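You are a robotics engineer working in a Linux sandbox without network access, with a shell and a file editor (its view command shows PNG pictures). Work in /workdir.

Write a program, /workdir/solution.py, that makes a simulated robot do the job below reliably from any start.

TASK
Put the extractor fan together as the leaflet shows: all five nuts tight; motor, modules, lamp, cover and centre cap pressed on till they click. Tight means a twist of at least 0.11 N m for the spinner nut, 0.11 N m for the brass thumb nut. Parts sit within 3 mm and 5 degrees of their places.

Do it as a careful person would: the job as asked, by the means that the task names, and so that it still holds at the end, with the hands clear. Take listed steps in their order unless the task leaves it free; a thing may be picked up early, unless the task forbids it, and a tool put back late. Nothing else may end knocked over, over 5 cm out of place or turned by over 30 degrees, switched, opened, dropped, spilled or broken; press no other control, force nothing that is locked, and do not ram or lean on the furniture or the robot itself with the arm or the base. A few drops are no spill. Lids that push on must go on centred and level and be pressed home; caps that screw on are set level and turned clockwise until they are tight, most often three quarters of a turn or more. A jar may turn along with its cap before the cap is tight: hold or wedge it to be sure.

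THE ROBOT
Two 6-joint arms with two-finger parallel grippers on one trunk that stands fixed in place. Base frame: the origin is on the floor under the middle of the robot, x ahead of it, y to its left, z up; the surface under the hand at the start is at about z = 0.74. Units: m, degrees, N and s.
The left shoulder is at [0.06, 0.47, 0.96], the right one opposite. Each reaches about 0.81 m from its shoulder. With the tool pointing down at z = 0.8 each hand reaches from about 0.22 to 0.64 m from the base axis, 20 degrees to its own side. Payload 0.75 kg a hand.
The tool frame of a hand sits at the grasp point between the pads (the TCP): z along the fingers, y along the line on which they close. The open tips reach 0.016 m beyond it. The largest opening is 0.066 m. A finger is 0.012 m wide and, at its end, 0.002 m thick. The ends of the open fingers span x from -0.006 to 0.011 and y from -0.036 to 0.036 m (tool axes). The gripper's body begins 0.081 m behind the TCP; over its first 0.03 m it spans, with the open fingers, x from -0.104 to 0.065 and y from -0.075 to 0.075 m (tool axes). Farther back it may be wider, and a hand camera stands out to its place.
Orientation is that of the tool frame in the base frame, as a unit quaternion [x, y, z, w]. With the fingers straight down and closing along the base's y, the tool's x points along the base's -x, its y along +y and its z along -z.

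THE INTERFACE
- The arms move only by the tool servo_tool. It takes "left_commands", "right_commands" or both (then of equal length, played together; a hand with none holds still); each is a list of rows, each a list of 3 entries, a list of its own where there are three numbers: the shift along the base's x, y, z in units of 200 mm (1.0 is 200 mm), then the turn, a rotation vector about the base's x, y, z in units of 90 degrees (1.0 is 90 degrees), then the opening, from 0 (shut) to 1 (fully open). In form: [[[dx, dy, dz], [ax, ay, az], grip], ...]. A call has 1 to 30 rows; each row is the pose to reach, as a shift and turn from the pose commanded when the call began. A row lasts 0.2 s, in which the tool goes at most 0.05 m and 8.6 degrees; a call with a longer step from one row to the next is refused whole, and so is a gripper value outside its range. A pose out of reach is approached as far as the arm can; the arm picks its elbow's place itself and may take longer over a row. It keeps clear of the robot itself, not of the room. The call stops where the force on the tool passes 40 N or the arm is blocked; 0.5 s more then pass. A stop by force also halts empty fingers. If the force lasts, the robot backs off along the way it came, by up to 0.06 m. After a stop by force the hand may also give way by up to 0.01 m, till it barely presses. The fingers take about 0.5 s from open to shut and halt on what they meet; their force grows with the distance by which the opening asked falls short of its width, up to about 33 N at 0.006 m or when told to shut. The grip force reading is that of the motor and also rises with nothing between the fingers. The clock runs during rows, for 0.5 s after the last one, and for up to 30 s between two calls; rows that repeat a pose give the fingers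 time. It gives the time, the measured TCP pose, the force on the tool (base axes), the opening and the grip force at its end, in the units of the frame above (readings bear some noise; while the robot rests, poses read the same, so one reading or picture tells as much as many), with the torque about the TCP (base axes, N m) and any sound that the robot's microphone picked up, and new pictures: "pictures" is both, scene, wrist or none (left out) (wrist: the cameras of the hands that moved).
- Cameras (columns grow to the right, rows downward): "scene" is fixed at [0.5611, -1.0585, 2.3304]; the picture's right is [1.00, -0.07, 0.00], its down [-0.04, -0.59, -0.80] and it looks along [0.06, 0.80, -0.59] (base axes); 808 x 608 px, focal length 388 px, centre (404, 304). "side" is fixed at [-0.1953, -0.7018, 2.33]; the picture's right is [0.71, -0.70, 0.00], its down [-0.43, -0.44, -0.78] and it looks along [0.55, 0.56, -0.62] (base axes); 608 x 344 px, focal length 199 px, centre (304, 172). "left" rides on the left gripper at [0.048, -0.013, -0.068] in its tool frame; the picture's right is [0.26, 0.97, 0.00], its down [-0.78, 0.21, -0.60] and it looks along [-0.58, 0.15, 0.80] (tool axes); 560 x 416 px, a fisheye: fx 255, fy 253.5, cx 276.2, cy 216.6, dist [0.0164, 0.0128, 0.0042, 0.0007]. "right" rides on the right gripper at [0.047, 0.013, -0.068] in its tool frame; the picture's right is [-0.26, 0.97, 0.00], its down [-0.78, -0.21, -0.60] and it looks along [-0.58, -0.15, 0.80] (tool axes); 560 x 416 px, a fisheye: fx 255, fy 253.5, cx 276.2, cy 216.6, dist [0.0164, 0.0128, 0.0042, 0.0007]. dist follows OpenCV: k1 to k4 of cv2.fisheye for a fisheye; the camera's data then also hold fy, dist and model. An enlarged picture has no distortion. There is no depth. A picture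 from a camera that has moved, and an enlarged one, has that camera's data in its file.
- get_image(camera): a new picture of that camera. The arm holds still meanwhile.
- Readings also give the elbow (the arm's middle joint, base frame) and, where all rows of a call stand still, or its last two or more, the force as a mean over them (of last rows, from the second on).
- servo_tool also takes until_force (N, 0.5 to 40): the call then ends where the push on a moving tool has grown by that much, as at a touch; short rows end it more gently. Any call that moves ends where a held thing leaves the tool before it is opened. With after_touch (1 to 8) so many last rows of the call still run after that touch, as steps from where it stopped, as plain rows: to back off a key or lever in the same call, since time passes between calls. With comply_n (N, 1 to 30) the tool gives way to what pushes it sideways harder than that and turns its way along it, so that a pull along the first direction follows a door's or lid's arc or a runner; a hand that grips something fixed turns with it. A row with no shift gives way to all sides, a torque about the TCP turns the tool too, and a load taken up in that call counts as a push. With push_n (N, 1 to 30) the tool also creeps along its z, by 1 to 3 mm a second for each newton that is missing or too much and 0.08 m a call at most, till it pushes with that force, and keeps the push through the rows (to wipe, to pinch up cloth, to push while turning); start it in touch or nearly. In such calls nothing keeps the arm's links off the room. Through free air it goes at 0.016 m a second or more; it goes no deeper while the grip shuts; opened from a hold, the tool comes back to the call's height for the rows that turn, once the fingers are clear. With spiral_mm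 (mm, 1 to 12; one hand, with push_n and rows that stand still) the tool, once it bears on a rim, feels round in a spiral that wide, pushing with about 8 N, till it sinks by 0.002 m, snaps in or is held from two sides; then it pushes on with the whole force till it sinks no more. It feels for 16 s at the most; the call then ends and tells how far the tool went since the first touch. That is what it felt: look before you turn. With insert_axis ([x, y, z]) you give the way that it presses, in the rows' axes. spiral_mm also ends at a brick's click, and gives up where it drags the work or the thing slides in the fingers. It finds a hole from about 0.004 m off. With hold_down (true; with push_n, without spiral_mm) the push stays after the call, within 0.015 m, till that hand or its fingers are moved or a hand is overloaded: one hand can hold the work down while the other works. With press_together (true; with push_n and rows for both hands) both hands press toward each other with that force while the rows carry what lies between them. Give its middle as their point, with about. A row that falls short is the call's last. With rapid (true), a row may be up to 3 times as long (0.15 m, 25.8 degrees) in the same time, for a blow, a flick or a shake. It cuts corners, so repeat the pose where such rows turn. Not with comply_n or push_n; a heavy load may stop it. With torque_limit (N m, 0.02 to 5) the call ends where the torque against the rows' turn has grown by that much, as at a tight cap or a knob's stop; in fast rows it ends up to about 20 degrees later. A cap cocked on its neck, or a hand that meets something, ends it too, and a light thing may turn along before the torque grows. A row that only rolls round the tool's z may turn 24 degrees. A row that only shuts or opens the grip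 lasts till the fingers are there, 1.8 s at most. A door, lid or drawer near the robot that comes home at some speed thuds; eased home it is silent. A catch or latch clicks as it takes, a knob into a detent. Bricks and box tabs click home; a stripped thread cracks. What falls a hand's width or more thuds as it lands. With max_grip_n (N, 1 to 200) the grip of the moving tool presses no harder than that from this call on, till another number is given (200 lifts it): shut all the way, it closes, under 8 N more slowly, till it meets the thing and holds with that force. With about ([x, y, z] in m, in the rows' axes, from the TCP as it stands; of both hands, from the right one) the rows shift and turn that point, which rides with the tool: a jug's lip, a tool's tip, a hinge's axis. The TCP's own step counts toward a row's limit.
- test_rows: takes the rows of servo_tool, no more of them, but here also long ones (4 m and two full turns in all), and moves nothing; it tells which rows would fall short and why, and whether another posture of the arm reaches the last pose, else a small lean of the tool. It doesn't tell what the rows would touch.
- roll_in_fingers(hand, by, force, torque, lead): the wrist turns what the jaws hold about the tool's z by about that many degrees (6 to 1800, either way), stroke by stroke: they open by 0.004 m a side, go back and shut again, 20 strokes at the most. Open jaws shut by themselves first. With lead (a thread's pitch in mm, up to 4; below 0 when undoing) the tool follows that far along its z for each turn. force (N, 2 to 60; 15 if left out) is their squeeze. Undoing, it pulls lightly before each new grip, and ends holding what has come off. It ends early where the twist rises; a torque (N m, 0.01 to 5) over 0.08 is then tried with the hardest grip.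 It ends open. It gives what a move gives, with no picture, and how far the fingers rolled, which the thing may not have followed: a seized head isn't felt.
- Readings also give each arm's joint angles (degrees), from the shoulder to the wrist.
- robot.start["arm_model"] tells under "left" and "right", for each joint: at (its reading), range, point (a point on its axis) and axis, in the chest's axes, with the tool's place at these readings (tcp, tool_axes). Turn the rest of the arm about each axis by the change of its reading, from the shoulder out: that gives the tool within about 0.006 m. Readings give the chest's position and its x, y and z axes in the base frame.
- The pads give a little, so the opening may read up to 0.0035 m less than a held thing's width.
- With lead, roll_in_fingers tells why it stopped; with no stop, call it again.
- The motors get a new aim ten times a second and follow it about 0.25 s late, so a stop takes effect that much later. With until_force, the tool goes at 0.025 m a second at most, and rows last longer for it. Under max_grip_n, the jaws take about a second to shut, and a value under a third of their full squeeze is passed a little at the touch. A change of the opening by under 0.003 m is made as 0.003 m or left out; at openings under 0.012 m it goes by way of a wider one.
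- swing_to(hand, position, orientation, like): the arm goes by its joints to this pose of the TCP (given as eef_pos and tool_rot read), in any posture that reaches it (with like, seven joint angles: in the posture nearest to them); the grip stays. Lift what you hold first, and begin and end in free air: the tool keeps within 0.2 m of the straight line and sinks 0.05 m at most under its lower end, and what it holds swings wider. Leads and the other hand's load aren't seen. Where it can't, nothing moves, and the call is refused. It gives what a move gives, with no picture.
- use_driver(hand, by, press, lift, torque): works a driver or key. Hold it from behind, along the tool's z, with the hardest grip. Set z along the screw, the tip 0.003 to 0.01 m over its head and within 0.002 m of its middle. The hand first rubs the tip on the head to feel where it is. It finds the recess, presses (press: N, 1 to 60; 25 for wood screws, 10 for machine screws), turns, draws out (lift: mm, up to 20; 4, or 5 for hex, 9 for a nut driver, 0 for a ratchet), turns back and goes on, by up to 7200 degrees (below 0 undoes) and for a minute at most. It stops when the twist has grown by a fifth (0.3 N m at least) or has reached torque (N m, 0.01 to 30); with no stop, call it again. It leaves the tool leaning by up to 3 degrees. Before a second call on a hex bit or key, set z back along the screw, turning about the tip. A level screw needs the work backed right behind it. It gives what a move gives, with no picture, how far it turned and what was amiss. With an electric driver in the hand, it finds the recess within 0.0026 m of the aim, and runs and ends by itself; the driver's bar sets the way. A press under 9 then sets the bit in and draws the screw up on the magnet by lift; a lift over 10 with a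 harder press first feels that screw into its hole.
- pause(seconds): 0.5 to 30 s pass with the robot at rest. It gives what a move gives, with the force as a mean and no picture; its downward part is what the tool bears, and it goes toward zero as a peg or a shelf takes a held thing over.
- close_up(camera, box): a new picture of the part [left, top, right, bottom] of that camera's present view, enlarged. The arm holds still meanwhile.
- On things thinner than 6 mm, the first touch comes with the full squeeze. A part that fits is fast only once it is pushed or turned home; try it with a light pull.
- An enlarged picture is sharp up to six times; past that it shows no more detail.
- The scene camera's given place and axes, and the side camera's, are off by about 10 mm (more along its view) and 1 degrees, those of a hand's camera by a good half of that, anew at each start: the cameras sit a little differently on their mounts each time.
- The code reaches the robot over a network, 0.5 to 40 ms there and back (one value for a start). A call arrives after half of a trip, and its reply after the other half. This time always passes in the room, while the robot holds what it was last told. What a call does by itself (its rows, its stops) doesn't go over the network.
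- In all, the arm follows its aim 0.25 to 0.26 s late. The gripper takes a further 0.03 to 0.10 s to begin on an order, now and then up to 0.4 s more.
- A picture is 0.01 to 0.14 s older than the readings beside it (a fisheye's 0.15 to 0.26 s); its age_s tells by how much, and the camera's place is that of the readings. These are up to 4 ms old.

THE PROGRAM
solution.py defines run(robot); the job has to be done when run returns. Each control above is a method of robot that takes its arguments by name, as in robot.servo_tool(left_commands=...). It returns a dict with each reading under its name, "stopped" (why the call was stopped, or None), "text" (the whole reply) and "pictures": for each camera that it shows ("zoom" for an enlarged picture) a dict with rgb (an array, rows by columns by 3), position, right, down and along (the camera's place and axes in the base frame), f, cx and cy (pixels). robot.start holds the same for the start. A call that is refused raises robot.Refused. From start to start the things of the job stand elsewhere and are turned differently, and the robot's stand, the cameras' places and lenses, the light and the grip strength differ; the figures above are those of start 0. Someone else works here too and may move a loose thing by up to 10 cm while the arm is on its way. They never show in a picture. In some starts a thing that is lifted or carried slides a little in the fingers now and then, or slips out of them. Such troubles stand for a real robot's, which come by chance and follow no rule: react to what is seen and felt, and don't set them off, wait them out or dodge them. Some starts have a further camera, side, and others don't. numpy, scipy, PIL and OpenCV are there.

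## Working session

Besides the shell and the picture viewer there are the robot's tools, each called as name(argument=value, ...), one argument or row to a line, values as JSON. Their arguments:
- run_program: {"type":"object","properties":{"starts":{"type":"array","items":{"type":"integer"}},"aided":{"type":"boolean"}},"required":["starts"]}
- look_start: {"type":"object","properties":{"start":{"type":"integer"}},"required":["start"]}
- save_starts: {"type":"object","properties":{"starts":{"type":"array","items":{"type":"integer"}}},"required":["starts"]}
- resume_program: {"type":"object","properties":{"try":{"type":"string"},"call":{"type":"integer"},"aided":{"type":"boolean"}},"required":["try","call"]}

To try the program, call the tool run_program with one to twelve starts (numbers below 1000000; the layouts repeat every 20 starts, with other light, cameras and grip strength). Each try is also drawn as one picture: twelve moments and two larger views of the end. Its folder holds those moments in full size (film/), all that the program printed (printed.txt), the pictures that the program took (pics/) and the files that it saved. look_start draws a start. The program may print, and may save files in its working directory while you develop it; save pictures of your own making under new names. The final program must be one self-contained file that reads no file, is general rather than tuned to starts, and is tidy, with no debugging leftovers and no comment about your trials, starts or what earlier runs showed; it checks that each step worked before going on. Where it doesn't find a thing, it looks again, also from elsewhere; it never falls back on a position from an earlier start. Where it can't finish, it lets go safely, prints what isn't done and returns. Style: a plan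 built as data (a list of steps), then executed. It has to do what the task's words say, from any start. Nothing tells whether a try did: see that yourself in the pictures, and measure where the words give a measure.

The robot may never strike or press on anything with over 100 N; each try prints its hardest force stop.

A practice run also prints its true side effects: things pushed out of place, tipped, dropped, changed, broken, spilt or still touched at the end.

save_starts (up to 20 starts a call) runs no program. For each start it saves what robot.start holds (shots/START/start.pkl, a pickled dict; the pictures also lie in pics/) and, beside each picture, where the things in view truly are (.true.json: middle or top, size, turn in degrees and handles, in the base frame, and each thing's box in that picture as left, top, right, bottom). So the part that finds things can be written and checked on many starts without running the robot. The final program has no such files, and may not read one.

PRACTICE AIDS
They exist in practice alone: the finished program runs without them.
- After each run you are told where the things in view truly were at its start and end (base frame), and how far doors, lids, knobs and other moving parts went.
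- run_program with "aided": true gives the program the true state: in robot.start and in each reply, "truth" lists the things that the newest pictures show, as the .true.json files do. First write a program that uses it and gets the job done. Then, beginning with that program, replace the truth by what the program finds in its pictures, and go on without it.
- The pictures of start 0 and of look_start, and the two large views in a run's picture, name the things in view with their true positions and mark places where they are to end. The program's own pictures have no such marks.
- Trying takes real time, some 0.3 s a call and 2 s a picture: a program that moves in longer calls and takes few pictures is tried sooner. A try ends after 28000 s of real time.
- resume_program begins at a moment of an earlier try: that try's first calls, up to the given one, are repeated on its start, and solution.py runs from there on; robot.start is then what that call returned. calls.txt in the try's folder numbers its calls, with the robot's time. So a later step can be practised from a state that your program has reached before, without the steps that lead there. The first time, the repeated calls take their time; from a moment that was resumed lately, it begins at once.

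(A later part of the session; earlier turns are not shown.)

run_program(
  starts=[1,2,6,9,10,11,14,15,16,18],
  aided=true,
)

```text
start 1: the program ran to its end; ended at 100 s after 64 calls; force stops 0; side effects: none; picture: runs/045_start1/film.png
truly, at the start (base frame, m): fan housing middle [0.419, -0.113, 0.779], turned 32.0 degrees; impeller middle [0.465, 0.184, 0.761], turned 58.0 degrees; fan grille middle [0.547, 0.34, 0.761], turned -3.0 degrees; fan motor middle [0.291, 0.211, 0.78], turned -81.0 degrees; spinner nut middle [0.39, 0.379, 0.758], turned 103.0 degrees; timer module middle [0.367, -0.504, 0.764], turned -173.0 degrees; humidity sensor middle [0.47, -0.445, 0.764], turned 123.0 degrees; pilot lamp middle [0.477, -0.359, 0.761], turned -156.0 degrees; terminal cover middle [0.543, -0.404, 0.767], turned 20.0 degrees; brass thumb nut middle [0.557, 0.126, 0.75], turned -66.0 degrees; brass thumb nut middle [0.311, 0.147, 0.755], turned -117.0 degrees; brass thumb nut middle [0.465, -0.52, 0.755], turned -113.0 degrees; brass thumb nut middle [0.293, -0.474, 0.755], turned 146.0 degrees; brass centre cap middle [0.372, -0.314, 0.756], turned -166.0 degrees; fan fittings board middle [0.422, -0.414, 0.744], turned -86.0 degrees; fan parts board middle [0.398, 0.258, 0.744], turned -90.0 degrees
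truly, at the end (base frame, m): fan housing middle [0.419, -0.113, 0.779], turned 32.0 degrees; impeller middle [0.465, 0.184, 0.761], turned 58.0 degrees; fan grille middle [0.547, 0.34, 0.761], turned -3.0 degrees; fan motor middle [0.291, 0.211, 0.78], turned -81.0 degrees; spinner nut middle [0.39, 0.379, 0.758], turned 103.0 degrees; timer module middle [0.367, -0.504, 0.764], turned -173.0 degrees; humidity sensor middle [0.47, -0.445, 0.764], turned 123.0 degrees; pilot lamp middle [0.477, -0.359, 0.761], turned -156.0 degrees; terminal cover middle [0.543, -0.404, 0.767], turned 20.0 degrees; brass thumb nut middle [0.557, 0.126, 0.75], turned -66.0 degrees; brass thumb nut middle [0.311, 0.147, 0.755], turned -117.0 degrees; brass thumb nut middle [0.465, -0.52, 0.755], turned -113.0 degrees; brass thumb nut middle [0.293, -0.474, 0.755], turned 146.0 degrees; brass centre cap middle [0.372, -0.314, 0.756], turned -166.0 degrees; fan fittings board middle [0.422, -0.414, 0.744], turned -86.0 degrees; fan parts board middle [0.398, 0.258, 0.744], turned -90.0 degrees
left f0.63 f0.62 h0.59 0.59 0.57 0.56 0.60 0.59 0.61 mis 7.3
board 0.41 [417.38 256.3 ]
right f0.73 f0.67 h0.62 0.68 0.65 0.69 0.66 0.63 0.66 tie [-16.   2.] 0.1 mis 2.8
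board 0.48 [ 438.16 -418.47]

start 2: the program ran to its end; ended at 106 s after 65 calls; force stops 0; side effects: none; picture: runs/045_start2/film.png
truly, at the start (base frame, m): fan housing middle [0.386, 0.138, 0.779], turned -7.0 degrees; impeller middle [0.347, 0.528, 0.761], turned 7.0 degrees; fan grille middle [0.507, 0.549, 0.761], turned 92.0 degrees; fan motor middle [0.302, 0.283, 0.78], turned -159.0 degrees; spinner nut middle [0.455, 0.283, 0.758], turned -30.0 degrees; timer module middle [0.316, -0.394, 0.751], turned 92.0 degrees; humidity sensor middle [0.411, -0.209, 0.764], turned 92.0 degrees; pilot lamp middle [0.36, -0.162, 0.761], turned 49.0 degrees; terminal cover middle [0.307, -0.277, 0.767], turned -86.0 degrees; brass thumb nut middle [0.31, 0.388, 0.755], turned 74.0 degrees; brass thumb nut middle [0.515, 0.272, 0.751], turned -128.0 degrees; brass thumb nut middle [0.307, -0.335, 0.755], turned -170.0 degrees; brass thumb nut middle [0.529, -0.338, 0.755], turned -102.0 degrees; brass centre cap middle [0.552, -0.094, 0.752], turned 151.0 degrees; fan fittings board middle [0.41, -0.233, 0.744], turned -94.0 degrees; fan parts board middle [0.413, 0.414, 0.744], turned -89.0 degrees
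truly, at the end (base frame, m): fan housing middle [0.386, 0.138, 0.779], turned -7.0 degrees; impeller middle [0.347, 0.528, 0.761], turned 7.0 degrees; fan grille middle [0.507, 0.549, 0.761], turned 92.0 degrees; fan motor middle [0.302, 0.283, 0.78], turned -159.0 degrees; spinner nut middle [0.455, 0.283, 0.758], turned -30.0 degrees; timer module middle [0.316, -0.394, 0.751], turned 92.0 degrees; humidity sensor middle [0.411, -0.209, 0.764], turned 92.0 degrees; pilot lamp middle [0.36, -0.162, 0.761], turned 49.0 degrees; terminal cover middle [0.307, -0.277, 0.767], turned -86.0 degrees; brass thumb nut middle [0.31, 0.388, 0.755], turned 74.0 degrees; brass thumb nut middle [0.515, 0.272, 0.751], turned -128.0 degrees; brass thumb nut middle [0.307, -0.335, 0.755], turned -170.0 degrees; brass thumb nut middle [0.529, -0.338, 0.755], turned -102.0 degrees; fan parts board middle [0.413, 0.414, 0.744], turned -89.0 degrees; fan fittings board middle [0.41, -0.233, 0.744], turned -94.0 degrees
left f0.71 f0.69 h0.69 0.71 0.66 0.67 0.68 0.67 0.69 mis 3.4
board 0.49 [415.16 409.34]
right f0.69 f0.65 h0.64 0.65 0.66 0.66 0.68 0.65 0.67 tie [-5. 14.] 1.8 mis 2.7
board 0.48 [ 406.15 -239.91]

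start 6: the program ran to its end; ended at 100 s after 62 calls; force stops 0; side effects: none; picture: runs/045_start6/film.png
truly, at the start (base frame, m): fan housing middle [0.441, -0.007, 0.779], turned -56.0 degrees; impeller middle [0.351, 0.366, 0.761], turned -97.0 degrees; fan grille middle [0.497, 0.341, 0.761], turned -97.0 degrees; fan motor middle [0.305, 0.214, 0.78], turned 40.0 degrees; spinner nut middle [0.48, 0.448, 0.749], turned 143.0 degrees; timer module middle [0.335, -0.288, 0.764], turned 149.0 degrees; humidity sensor middle [0.365, -0.491, 0.751], turned -2.0 degrees; pilot lamp middle [0.434, -0.174, 0.752], turned 10.0 degrees; terminal cover middle [0.513, -0.357, 0.767], turned -43.0 degrees; brass thumb nut middle [0.41, 0.242, 0.755], turned -1.0 degrees; brass thumb nut middle [0.374, 0.25, 0.755], turned -10.0 degrees; brass thumb nut middle [0.366, -0.386, 0.755], turned -27.0 degrees; brass thumb nut middle [0.389, -0.277, 0.755], turned 86.0 degrees; brass centre cap middle [0.4, -0.33, 0.756], turned 74.0 degrees; fan fittings board middle [0.418, -0.327, 0.744], turned -90.0 degrees; fan parts board middle [0.424, 0.304, 0.744], turned -97.0 degrees
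truly, at the end (base frame, m): fan housing middle [0.441, -0.007, 0.779], turned -56.0 degrees; impeller middle [0.351, 0.366, 0.761], turned -97.0 degrees; fan grille middle [0.497, 0.341, 0.761], turned -97.0 degrees; fan motor middle [0.305, 0.214, 0.78], turned 40.0 degrees; spinner nut middle [0.48, 0.448, 0.749], turned 143.0 degrees; timer module middle [0.335, -0.288, 0.764], turned 149.0 degrees; humidity sensor middle [0.365, -0.491, 0.751], turned -2.0 degrees; pilot lamp middle [0.434, -0.174, 0.752], turned 10.0 degrees; terminal cover middle [0.513, -0.357, 0.767], turned -43.0 degrees; brass thumb nut middle [0.41, 0.242, 0.755], turned -1.0 degrees; brass thumb nut middle [0.374, 0.25, 0.755], turned -10.0 degrees; brass thumb nut middle [0.366, -0.386, 0.755], turned -27.0 degrees; brass thumb nut middle [0.389, -0.277, 0.755], turned 86.0 degrees; brass centre cap middle [0.4, -0.33, 0.756], turned 74.0 degrees; fan parts board middle [0.424, 0.304, 0.744], turned -97.0 degrees; fan fittings board middle [0.418, -0.327, 0.744], turned -90.0 degrees
left f0.68 f0.67 h0.66 0.69 0.67 0.66 0.63 0.61 0.64 mis 2.6
board 0.41 [423.87 310.24]
right f0.69 f0.69 h0.70 0.66 0.67 0.70 0.70 0.67 0.69 tie [-1. -5.] -0.6 mis 3.3
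board 0.54 [ 423.69 -322.46]

start 9: the program ran to its end; ended at 99 s after 63 calls; force stops 0; side effects: none; picture: runs/045_start9/film.png
truly, at the start (base frame, m): fan housing middle [0.505, 0.037, 0.779], turned -95.0 degrees; impeller middle [0.427, 0.428, 0.761], turned 6.0 degrees; fan grille middle [0.618, 0.362, 0.761], turned -32.0 degrees; fan motor middle [0.429, 0.208, 0.776], turned -109.0 degrees; spinner nut middle [0.542, 0.205, 0.749], turned -95.0 degrees; timer module middle [0.318, -0.391, 0.764], turned 139.0 degrees; humidity sensor middle [0.519, -0.315, 0.764], turned -170.0 degrees; pilot lamp middle [0.375, -0.343, 0.761], turned -171.0 degrees; terminal cover middle [0.586, -0.286, 0.767], turned 1.0 degrees; brass thumb nut middle [0.492, 0.233, 0.755], turned -9.0 degrees; brass thumb nut middle [0.426, 0.335, 0.755], turned 89.0 degrees; brass thumb nut middle [0.361, -0.216, 0.755], turned -9.0 degrees; brass thumb nut middle [0.361, -0.41, 0.75], turned -8.0 degrees; brass centre cap middle [0.431, -0.144, 0.756], turned 4.0 degrees; fan fittings board middle [0.458, -0.274, 0.744], turned -95.0 degrees
truly, at the end (base frame, m): fan housing middle [0.505, 0.037, 0.779], turned -95.0 degrees; impeller middle [0.427, 0.428, 0.761], turned 6.0 degrees; fan grille middle [0.618, 0.362, 0.761], turned -32.0 degrees; fan motor middle [0.429, 0.208, 0.776], turned -109.0 degrees; spinner nut middle [0.542, 0.205, 0.749], turned -95.0 degrees; timer module middle [0.318, -0.391, 0.764], turned 139.0 degrees; humidity sensor middle [0.519, -0.315, 0.764], turned -170.0 degrees; pilot lamp middle [0.375, -0.343, 0.761], turned -171.0 degrees; terminal cover middle [0.586, -0.286, 0.767], turned 1.0 degrees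; brass thumb nut middle [0.492, 0.233, 0.755], turned -9.0 degrees; brass thumb nut middle [0.426, 0.335, 0.755], turned 89.0 degrees; brass thumb nut middle [0.361, -0.216, 0.755], turned -9.0 degrees; brass thumb nut middle [0.361, -0.41, 0.75], turned -8.0 degrees; brass centre cap middle [0.431, -0.144, 0.756], turned 4.0 degrees; fan parts board middle [0.471, 0.362, 0.744], turned -92.0 degrees; fan fittings board middle [0.458, -0.274, 0.744], turned -95.0 degrees
left f0.68 f0.65 h0.63 0.66 0.63 0.65 0.66 0.61 0.64 mis 3.0
board 0.47 [466.05 365.56]
right f0.69 f0.70 h0.66 0.70 0.64 0.66 0.70 0.67 0.69 tie [  7. -13.] -1.2 mis 3.0
board 0.48 [ 458.41 -269.96]

start 10: the program ran to its end; ended at 101 s after 65 calls; force stops 0; side effects: none; picture: runs/045_start10/film.png
truly, at the start (base frame, m): fan housing middle [0.408, -0.056, 0.779], turned 174.0 degrees; impeller middle [0.383, 0.359, 0.761], turned -58.0 degrees; fan grille middle [0.547, 0.291, 0.761], turned -77.0 degrees; fan motor middle [0.371, 0.147, 0.78], turned -87.0 degrees; spinner nut middle [0.302, 0.098, 0.749], turned -97.0 degrees; timer module middle [0.328, -0.527, 0.751], turned -55.0 degrees; humidity sensor middle [0.39, -0.333, 0.764], turned 90.0 degrees; pilot lamp middle [0.514, -0.436, 0.761], turned 94.0 degrees; terminal cover middle [0.561, -0.373, 0.767], turned 105.0 degrees; brass thumb nut middle [0.332, 0.223, 0.755], turned -20.0 degrees; brass thumb nut middle [0.422, 0.237, 0.755], turned 131.0 degrees; brass thumb nut middle [0.468, -0.406, 0.755], turned -10.0 degrees; brass thumb nut middle [0.431, -0.391, 0.755], turned -89.0 degrees; brass centre cap middle [0.374, -0.235, 0.756], turned 146.0 degrees; fan fittings board middle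 [0.407, -0.369, 0.744], turned -90.0 degrees; fan parts board middle [0.423, 0.256, 0.744], turned -94.0 degrees
truly, at the end (base frame, m): fan housing middle [0.408, -0.056, 0.779], turned 174.0 degrees; impeller middle [0.383, 0.359, 0.761], turned -58.0 degrees; fan grille middle [0.547, 0.291, 0.761], turned -77.0 degrees; fan motor middle [0.371, 0.147, 0.78], turned -87.0 degrees; spinner nut middle [0.302, 0.098, 0.749], turned -97.0 degrees; timer module middle [0.328, -0.527, 0.751], turned -55.0 degrees; humidity sensor middle [0.39, -0.333, 0.764], turned 90.0 degrees; pilot lamp middle [0.514, -0.436, 0.761], turned 94.0 degrees; terminal cover middle [0.561, -0.373, 0.767], turned 105.0 degrees; brass thumb nut middle [0.332, 0.223, 0.755], turned -20.0 degrees; brass thumb nut middle [0.422, 0.237, 0.755], turned 131.0 degrees; brass thumb nut middle [0.468, -0.406, 0.755], turned -10.0 degrees; brass thumb nut middle [0.431, -0.391, 0.755], turned -89.0 degrees; brass centre cap middle [0.374, -0.235, 0.756], turned 146.0 degrees; fan fittings board middle [0.407, -0.369, 0.744], turned -90.0 degrees; fan parts board middle [0.423, 0.256, 0.744], turned -94.0 degrees
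left f0.58 f0.58 h0.67 0.68 0.65 0.64 0.67 0.63 0.67 mis 6.6
board 0.46 [419.58 245.67]
right f0.68 f0.64 h0.61 0.66 0.62 0.63 0.64 0.64 0.63 tie [ 6. 16.] 1.9 mis 3.9
board 0.41 [ 395.21 -379.62]

start 11: the program ran to its end; ended at 100 s after 62 calls; force stops 0; side effects: none; picture: runs/045_start11/film.png
truly, at the start (base frame, m): fan housing middle [0.491, -0.025, 0.779], turned 91.0 degrees; impeller middle [0.342, 0.305, 0.761], turned -10.0 degrees; fan grille middle [0.535, 0.415, 0.761], turned 29.0 degrees; fan motor middle [0.317, 0.161, 0.776], turned -76.0 degrees; spinner nut middle [0.469, 0.18, 0.758], turned 112.0 degrees; timer module middle [0.508, -0.46, 0.764], turned 176.0 degrees; humidity sensor middle [0.614, -0.355, 0.751], turned 154.0 degrees; pilot lamp middle [0.553, -0.422, 0.761], turned 37.0 degrees; terminal cover middle [0.312, -0.449, 0.765], turned 160.0 degrees; brass thumb nut middle [0.38, 0.22, 0.755], turned 118.0 degrees; brass thumb nut middle [0.38, 0.463, 0.75], turned 169.0 degrees; brass thumb nut middle [0.444, -0.234, 0.755], turned 30.0 degrees; brass thumb nut middle [0.341, -0.272, 0.755], turned -25.0 degrees; brass centre cap middle [0.383, -0.334, 0.756], turned -23.0 degrees; fan parts board middle [0.402, 0.313, 0.744], turned -90.0 degrees; fan fittings board middle [0.431, -0.32, 0.744], turned -100.0 degrees
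truly, at the end (base frame, m): fan housing middle [0.491, -0.025, 0.779], turned 91.0 degrees; impeller middle [0.342, 0.305, 0.761], turned -10.0 degrees; fan grille middle [0.535, 0.415, 0.761], turned 29.0 degrees; fan motor middle [0.317, 0.161, 0.776], turned -76.0 degrees; spinner nut middle [0.469, 0.18, 0.758], turned 112.0 degrees; timer module middle [0.508, -0.46, 0.764], turned 176.0 degrees; humidity sensor middle [0.614, -0.355, 0.751], turned 154.0 degrees; pilot lamp middle [0.553, -0.422, 0.761], turned 37.0 degrees; terminal cover middle [0.312, -0.449, 0.765], turned 160.0 degrees; brass thumb nut middle [0.38, 0.22, 0.755], turned 118.0 degrees; brass thumb nut middle [0.38, 0.463, 0.75], turned 169.0 degrees; brass thumb nut middle [0.444, -0.234, 0.755], turned 30.0 degrees; brass thumb nut middle [0.341, -0.272, 0.755], turned -25.0 degrees; brass centre cap middle [0.383, -0.334, 0.756], turned -23.0 degrees; fan parts board middle [0.402, 0.313, 0.744], turned -90.0 degrees; fan fittings board middle [0.431, -0.32, 0.744], turned -100.0 degrees
left f0.75 f0.65 h0.68 0.71 0.68 0.70 0.69 0.69 0.69 mis 10.4
board 0.54 [390.57 308.12]
right f0.72 f0.64 h0.54 0.63 0.60 0.60 0.62 0.57 0.62 tie [13.  1.] 0.2 mis 3.9
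board 0.43 [ 414.69 -326.3 ]

start 14: the program ran to its end; ended at 99 s after 62 calls; force stops 0; side effects: none; picture: runs/045_start14/film.png
truly, at the start (base frame, m): fan housing middle [0.476, -0.044, 0.779], turned 87.0 degrees; impeller middle [0.317, 0.353, 0.761], turned -48.0 degrees; fan grille middle [0.576, 0.358, 0.76], turned -6.0 degrees; fan motor middle [0.441, 0.246, 0.78], turned -104.0 degrees; spinner nut middle [0.589, 0.194, 0.758], turned 172.0 degrees; timer module middle [0.518, -0.49, 0.751], turned -63.0 degrees; humidity sensor middle [0.39, -0.212, 0.764], turned -174.0 degrees; pilot lamp middle [0.426, -0.166, 0.747], turned -179.0 degrees; terminal cover middle [0.587, -0.364, 0.766], turned 103.0 degrees; brass thumb nut middle [0.41, 0.183, 0.755], turned -161.0 degrees; brass thumb nut middle [0.339, 0.224, 0.755], turned -114.0 degrees; brass thumb nut middle [0.325, -0.432, 0.755], turned -173.0 degrees; brass thumb nut middle [0.507, -0.274, 0.755], turned 47.0 degrees; brass centre cap middle [0.441, -0.358, 0.756], turned -64.0 degrees; fan parts board middle [0.424, 0.273, 0.744], turned -79.0 degrees; fan fittings board middle [0.428, -0.323, 0.744], turned -90.0 degrees
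truly, at the end (base frame, m): fan housing middle [0.476, -0.044, 0.779], turned 87.0 degrees; impeller middle [0.317, 0.353, 0.761], turned -48.0 degrees; fan grille middle [0.576, 0.358, 0.76], turned -6.0 degrees; fan motor middle [0.441, 0.246, 0.78], turned -104.0 degrees; spinner nut middle [0.589, 0.194, 0.758], turned 172.0 degrees; timer module middle [0.518, -0.49, 0.751], turned -63.0 degrees; humidity sensor middle [0.39, -0.212, 0.764], turned -174.0 degrees; pilot lamp middle [0.426, -0.166, 0.747], turned -179.0 degrees; terminal cover middle [0.587, -0.364, 0.766], turned 103.0 degrees; brass thumb nut middle [0.41, 0.183, 0.755], turned -161.0 degrees; brass thumb nut middle [0.339, 0.224, 0.755], turned -114.0 degrees; brass thumb nut middle [0.325, -0.432, 0.755], turned -173.0 degrees; brass thumb nut middle [0.507, -0.274, 0.755], turned 47.0 degrees; brass centre cap middle [0.441, -0.358, 0.756], turned -64.0 degrees; fan fittings board middle [0.428, -0.323, 0.744], turned -90.0 degrees; fan parts board middle [0.424, 0.273, 0.744], turned -79.0 degrees
left f0.74 f0.68 h0.70 0.68 0.67 0.68 0.68 0.67 0.67 mis 1.5
board 0.50 [423.98 271.28]
right f0.63 f0.70 h0.64 0.68 0.69 0.66 0.66 0.62 0.66 tie [-1.  6.] 0.4 mis 2.0
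board 0.52 [ 425.07 -327.01]

start 15: the program ran to its end; ended at 105 s after 65 calls; force stops 0; side effects: none; picture: runs/045_start15/film.png
truly, at the start (base frame, m): fan housing middle [0.425, -0.103, 0.779], turned 97.0 degrees; impeller middle [0.348, 0.237, 0.761], turned -85.0 degrees; fan grille middle [0.496, 0.309, 0.761], turned 132.0 degrees; fan motor middle [0.338, 0.134, 0.78], turned -88.0 degrees; spinner nut middle [0.486, 0.062, 0.758], turned -66.0 degrees; timer module middle [0.29, -0.471, 0.764], turned 78.0 degrees; humidity sensor middle [0.481, -0.357, 0.764], turned -21.0 degrees; pilot lamp middle [0.27, -0.509, 0.761], turned 4.0 degrees; terminal cover middle [0.375, -0.537, 0.767], turned 168.0 degrees; brass thumb nut middle [0.313, 0.325, 0.75], turned 179.0 degrees; brass thumb nut middle [0.56, 0.195, 0.755], turned -82.0 degrees; brass thumb nut middle [0.53, -0.289, 0.755], turned -28.0 degrees; brass thumb nut middle [0.59, -0.292, 0.746], turned 169.0 degrees; brass centre cap middle [0.446, -0.435, 0.756], turned -28.0 degrees; fan parts board middle [0.433, 0.191, 0.744], turned -85.0 degrees; fan fittings board middle [0.421, -0.418, 0.744], turned -93.0 degrees
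truly, at the end (base frame, m): fan housing middle [0.425, -0.103, 0.779], turned 97.0 degrees; impeller middle [0.348, 0.237, 0.761], turned -85.0 degrees; fan grille middle [0.496, 0.309, 0.761], turned 132.0 degrees; fan motor middle [0.338, 0.134, 0.78], turned -88.0 degrees; spinner nut middle [0.486, 0.062, 0.758], turned -66.0 degrees; timer module middle [0.29, -0.471, 0.764], turned 78.0 degrees; humidity sensor middle [0.481, -0.357, 0.764], turned -21.0 degrees; pilot lamp middle [0.27, -0.509, 0.761], turned 4.0 degrees; terminal cover middle [0.375, -0.537, 0.767], turned 168.0 degrees; brass thumb nut middle [0.313, 0.325, 0.75], turned 179.0 degrees; brass thumb nut middle [0.56, 0.195, 0.755], turned -82.0 degrees; brass thumb nut middle [0.53, -0.289, 0.755], turned -28.0 degrees; brass centre cap middle [0.446, -0.435, 0.756], turned -28.0 degrees; fan fittings board middle [0.421, -0.418, 0.744], turned -93.0 degrees; fan parts board middle [0.433, 0.191, 0.744], turned -85.0 degrees
left f0.69 f0.68 h0.69 0.69 0.67 0.67 0.68 0.69 0.67 mis 10.2
board 0.50 [433.98 188.43]
right f0.71 f0.66 h0.64 0.68 0.62 0.62 0.65 0.64 0.65 tie [-13.  16.] 1.4 mis 4.8
board 0.49 [ 418.35 -422.4 ]

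start 16: the program ran to its end; ended at 100 s after 63 calls; force stops 0; side effects: none; picture: runs/045_start16/film.png
truly, at the start (base frame, m): fan housing middle [0.399, 0.012, 0.779], turned -5.0 degrees; impeller middle [0.325, 0.331, 0.761], turned 70.0 degrees; fan grille middle [0.53, 0.501, 0.761], turned 25.0 degrees; fan motor middle [0.467, 0.314, 0.78], turned 165.0 degrees; spinner nut middle [0.533, 0.272, 0.758], turned -61.0 degrees; timer module middle [0.49, -0.292, 0.764], turned 169.0 degrees; humidity sensor middle [0.479, -0.121, 0.751], turned -125.0 degrees; pilot lamp middle [0.535, -0.227, 0.761], turned -126.0 degrees; terminal cover middle [0.321, -0.412, 0.767], turned -129.0 degrees; brass thumb nut middle [0.442, 0.207, 0.746], turned 32.0 degrees; brass thumb nut middle [0.411, 0.434, 0.755], turned -27.0 degrees; brass thumb nut middle [0.415, -0.346, 0.755], turned -53.0 degrees; brass centre cap middle [0.353, -0.31, 0.756], turned -89.0 degrees; fan fittings board middle [0.389, -0.282, 0.744], turned -89.0 degrees; fan parts board middle [0.383, 0.397, 0.744], turned -88.0 degrees; fan leaflet middle [0.689, 0.111, 0.873], turned -91.0 degrees
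truly, at the end (base frame, m): fan housing middle [0.399, 0.012, 0.779], turned -5.0 degrees; impeller middle [0.325, 0.331, 0.761], turned 70.0 degrees; fan grille middle [0.53, 0.501, 0.761], turned 25.0 degrees; fan motor middle [0.467, 0.314, 0.78], turned 165.0 degrees; spinner nut middle [0.533, 0.272, 0.758], turned -61.0 degrees; timer module middle [0.49, -0.292, 0.764], turned 169.0 degrees; humidity sensor middle [0.479, -0.121, 0.751], turned -125.0 degrees; pilot lamp middle [0.535, -0.227, 0.761], turned -126.0 degrees; terminal cover middle [0.321, -0.412, 0.767], turned -129.0 degrees; brass thumb nut middle [0.442, 0.207, 0.746], turned 32.0 degrees; brass thumb nut middle [0.411, 0.434, 0.755], turned -27.0 degrees; brass thumb nut middle [0.415, -0.346, 0.755], turned -53.0 degrees; brass thumb nut middle [0.529, -0.34, 0.755], turned 29.0 degrees; brass centre cap middle [0.353, -0.31, 0.756], turned -89.0 degrees; fan parts board middle [0.383, 0.397, 0.744], turned -88.0 degrees; fan fittings board middle [0.389, -0.282, 0.744], turned -89.0 degrees
left f0.73 f0.67 h0.71 0.71 0.66 0.68 0.68 0.67 0.69 mis 4.7
board 0.54 [382.22 390.49]
right f0.67 f0.69 h0.70 0.69 0.67 0.66 0.70 0.68 0.69 tie [10.  9.] 1.1 mis 4.6
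board 0.53 [ 379.54 -290.07]

start 18: the program ran to its end; ended at 102 s after 64 calls; force stops 0; side effects: none; picture: runs/045_start18/film.png
truly, at the start (base frame, m): fan housing middle [0.427, 0.021, 0.779], turned 159.0 degrees; impeller middle [0.419, 0.207, 0.758], turned -80.0 degrees; fan grille middle [0.506, 0.419, 0.761], turned 77.0 degrees; fan motor middle [0.561, 0.21, 0.776], turned -170.0 degrees; spinner nut middle [0.299, 0.491, 0.758], turned 51.0 degrees; timer module middle [0.387, -0.185, 0.764], turned 158.0 degrees; humidity sensor middle [0.353, -0.309, 0.764], turned -125.0 degrees; pilot lamp middle [0.467, -0.418, 0.761], turned 102.0 degrees; terminal cover middle [0.504, -0.294, 0.767], turned -56.0 degrees; brass thumb nut middle [0.329, 0.259, 0.755], turned 20.0 degrees; brass thumb nut middle [0.365, 0.431, 0.755], turned -136.0 degrees; brass thumb nut middle [0.593, -0.188, 0.75], turned -98.0 degrees; brass thumb nut middle [0.401, -0.281, 0.755], turned 23.0 degrees; brass centre cap middle [0.353, -0.41, 0.756], turned -129.0 degrees; fan fittings board middle [0.425, -0.29, 0.744], turned -91.0 degrees; fan parts board middle [0.424, 0.36, 0.744], turned -90.0 degrees
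truly, at the end (base frame, m): fan housing middle [0.427, 0.021, 0.779], turned 159.0 degrees; impeller middle [0.419, 0.207, 0.758], turned -80.0 degrees; fan grille middle [0.506, 0.419, 0.761], turned 77.0 degrees; fan motor middle [0.561, 0.21, 0.776], turned -170.0 degrees; spinner nut middle [0.299, 0.491, 0.758], turned 51.0 degrees; timer module middle [0.387, -0.185, 0.764], turned 158.0 degrees; humidity sensor middle [0.353, -0.309, 0.764], turned -125.0 degrees; pilot lamp middle [0.467, -0.418, 0.761], turned 102.0 degrees; terminal cover middle [0.504, -0.294, 0.767], turned -56.0 degrees; brass thumb nut middle [0.329, 0.259, 0.755], turned 20.0 degrees; brass thumb nut middle [0.365, 0.431, 0.755], turned -136.0 degrees; brass thumb nut middle [0.401, -0.281, 0.755], turned 23.0 degrees; brass centre cap middle [0.353, -0.41, 0.756], turned -129.0 degrees; fan parts board middle [0.424, 0.36, 0.744], turned -90.0 degrees; fan fittings board middle [0.425, -0.29, 0.744], turned -91.0 degrees
left f0.70 f0.66 h0.67 0.66 0.64 0.62 0.67 0.65 0.64 mis 3.1
board 0.42 [432.57 376.69]
right f0.77 f0.64 h0.59 0.61 0.61 0.63 0.65 0.62 0.65 tie [-22. -10.] -1.3 mis 2.7
board 0.45 [ 452.4  -274.68]
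```

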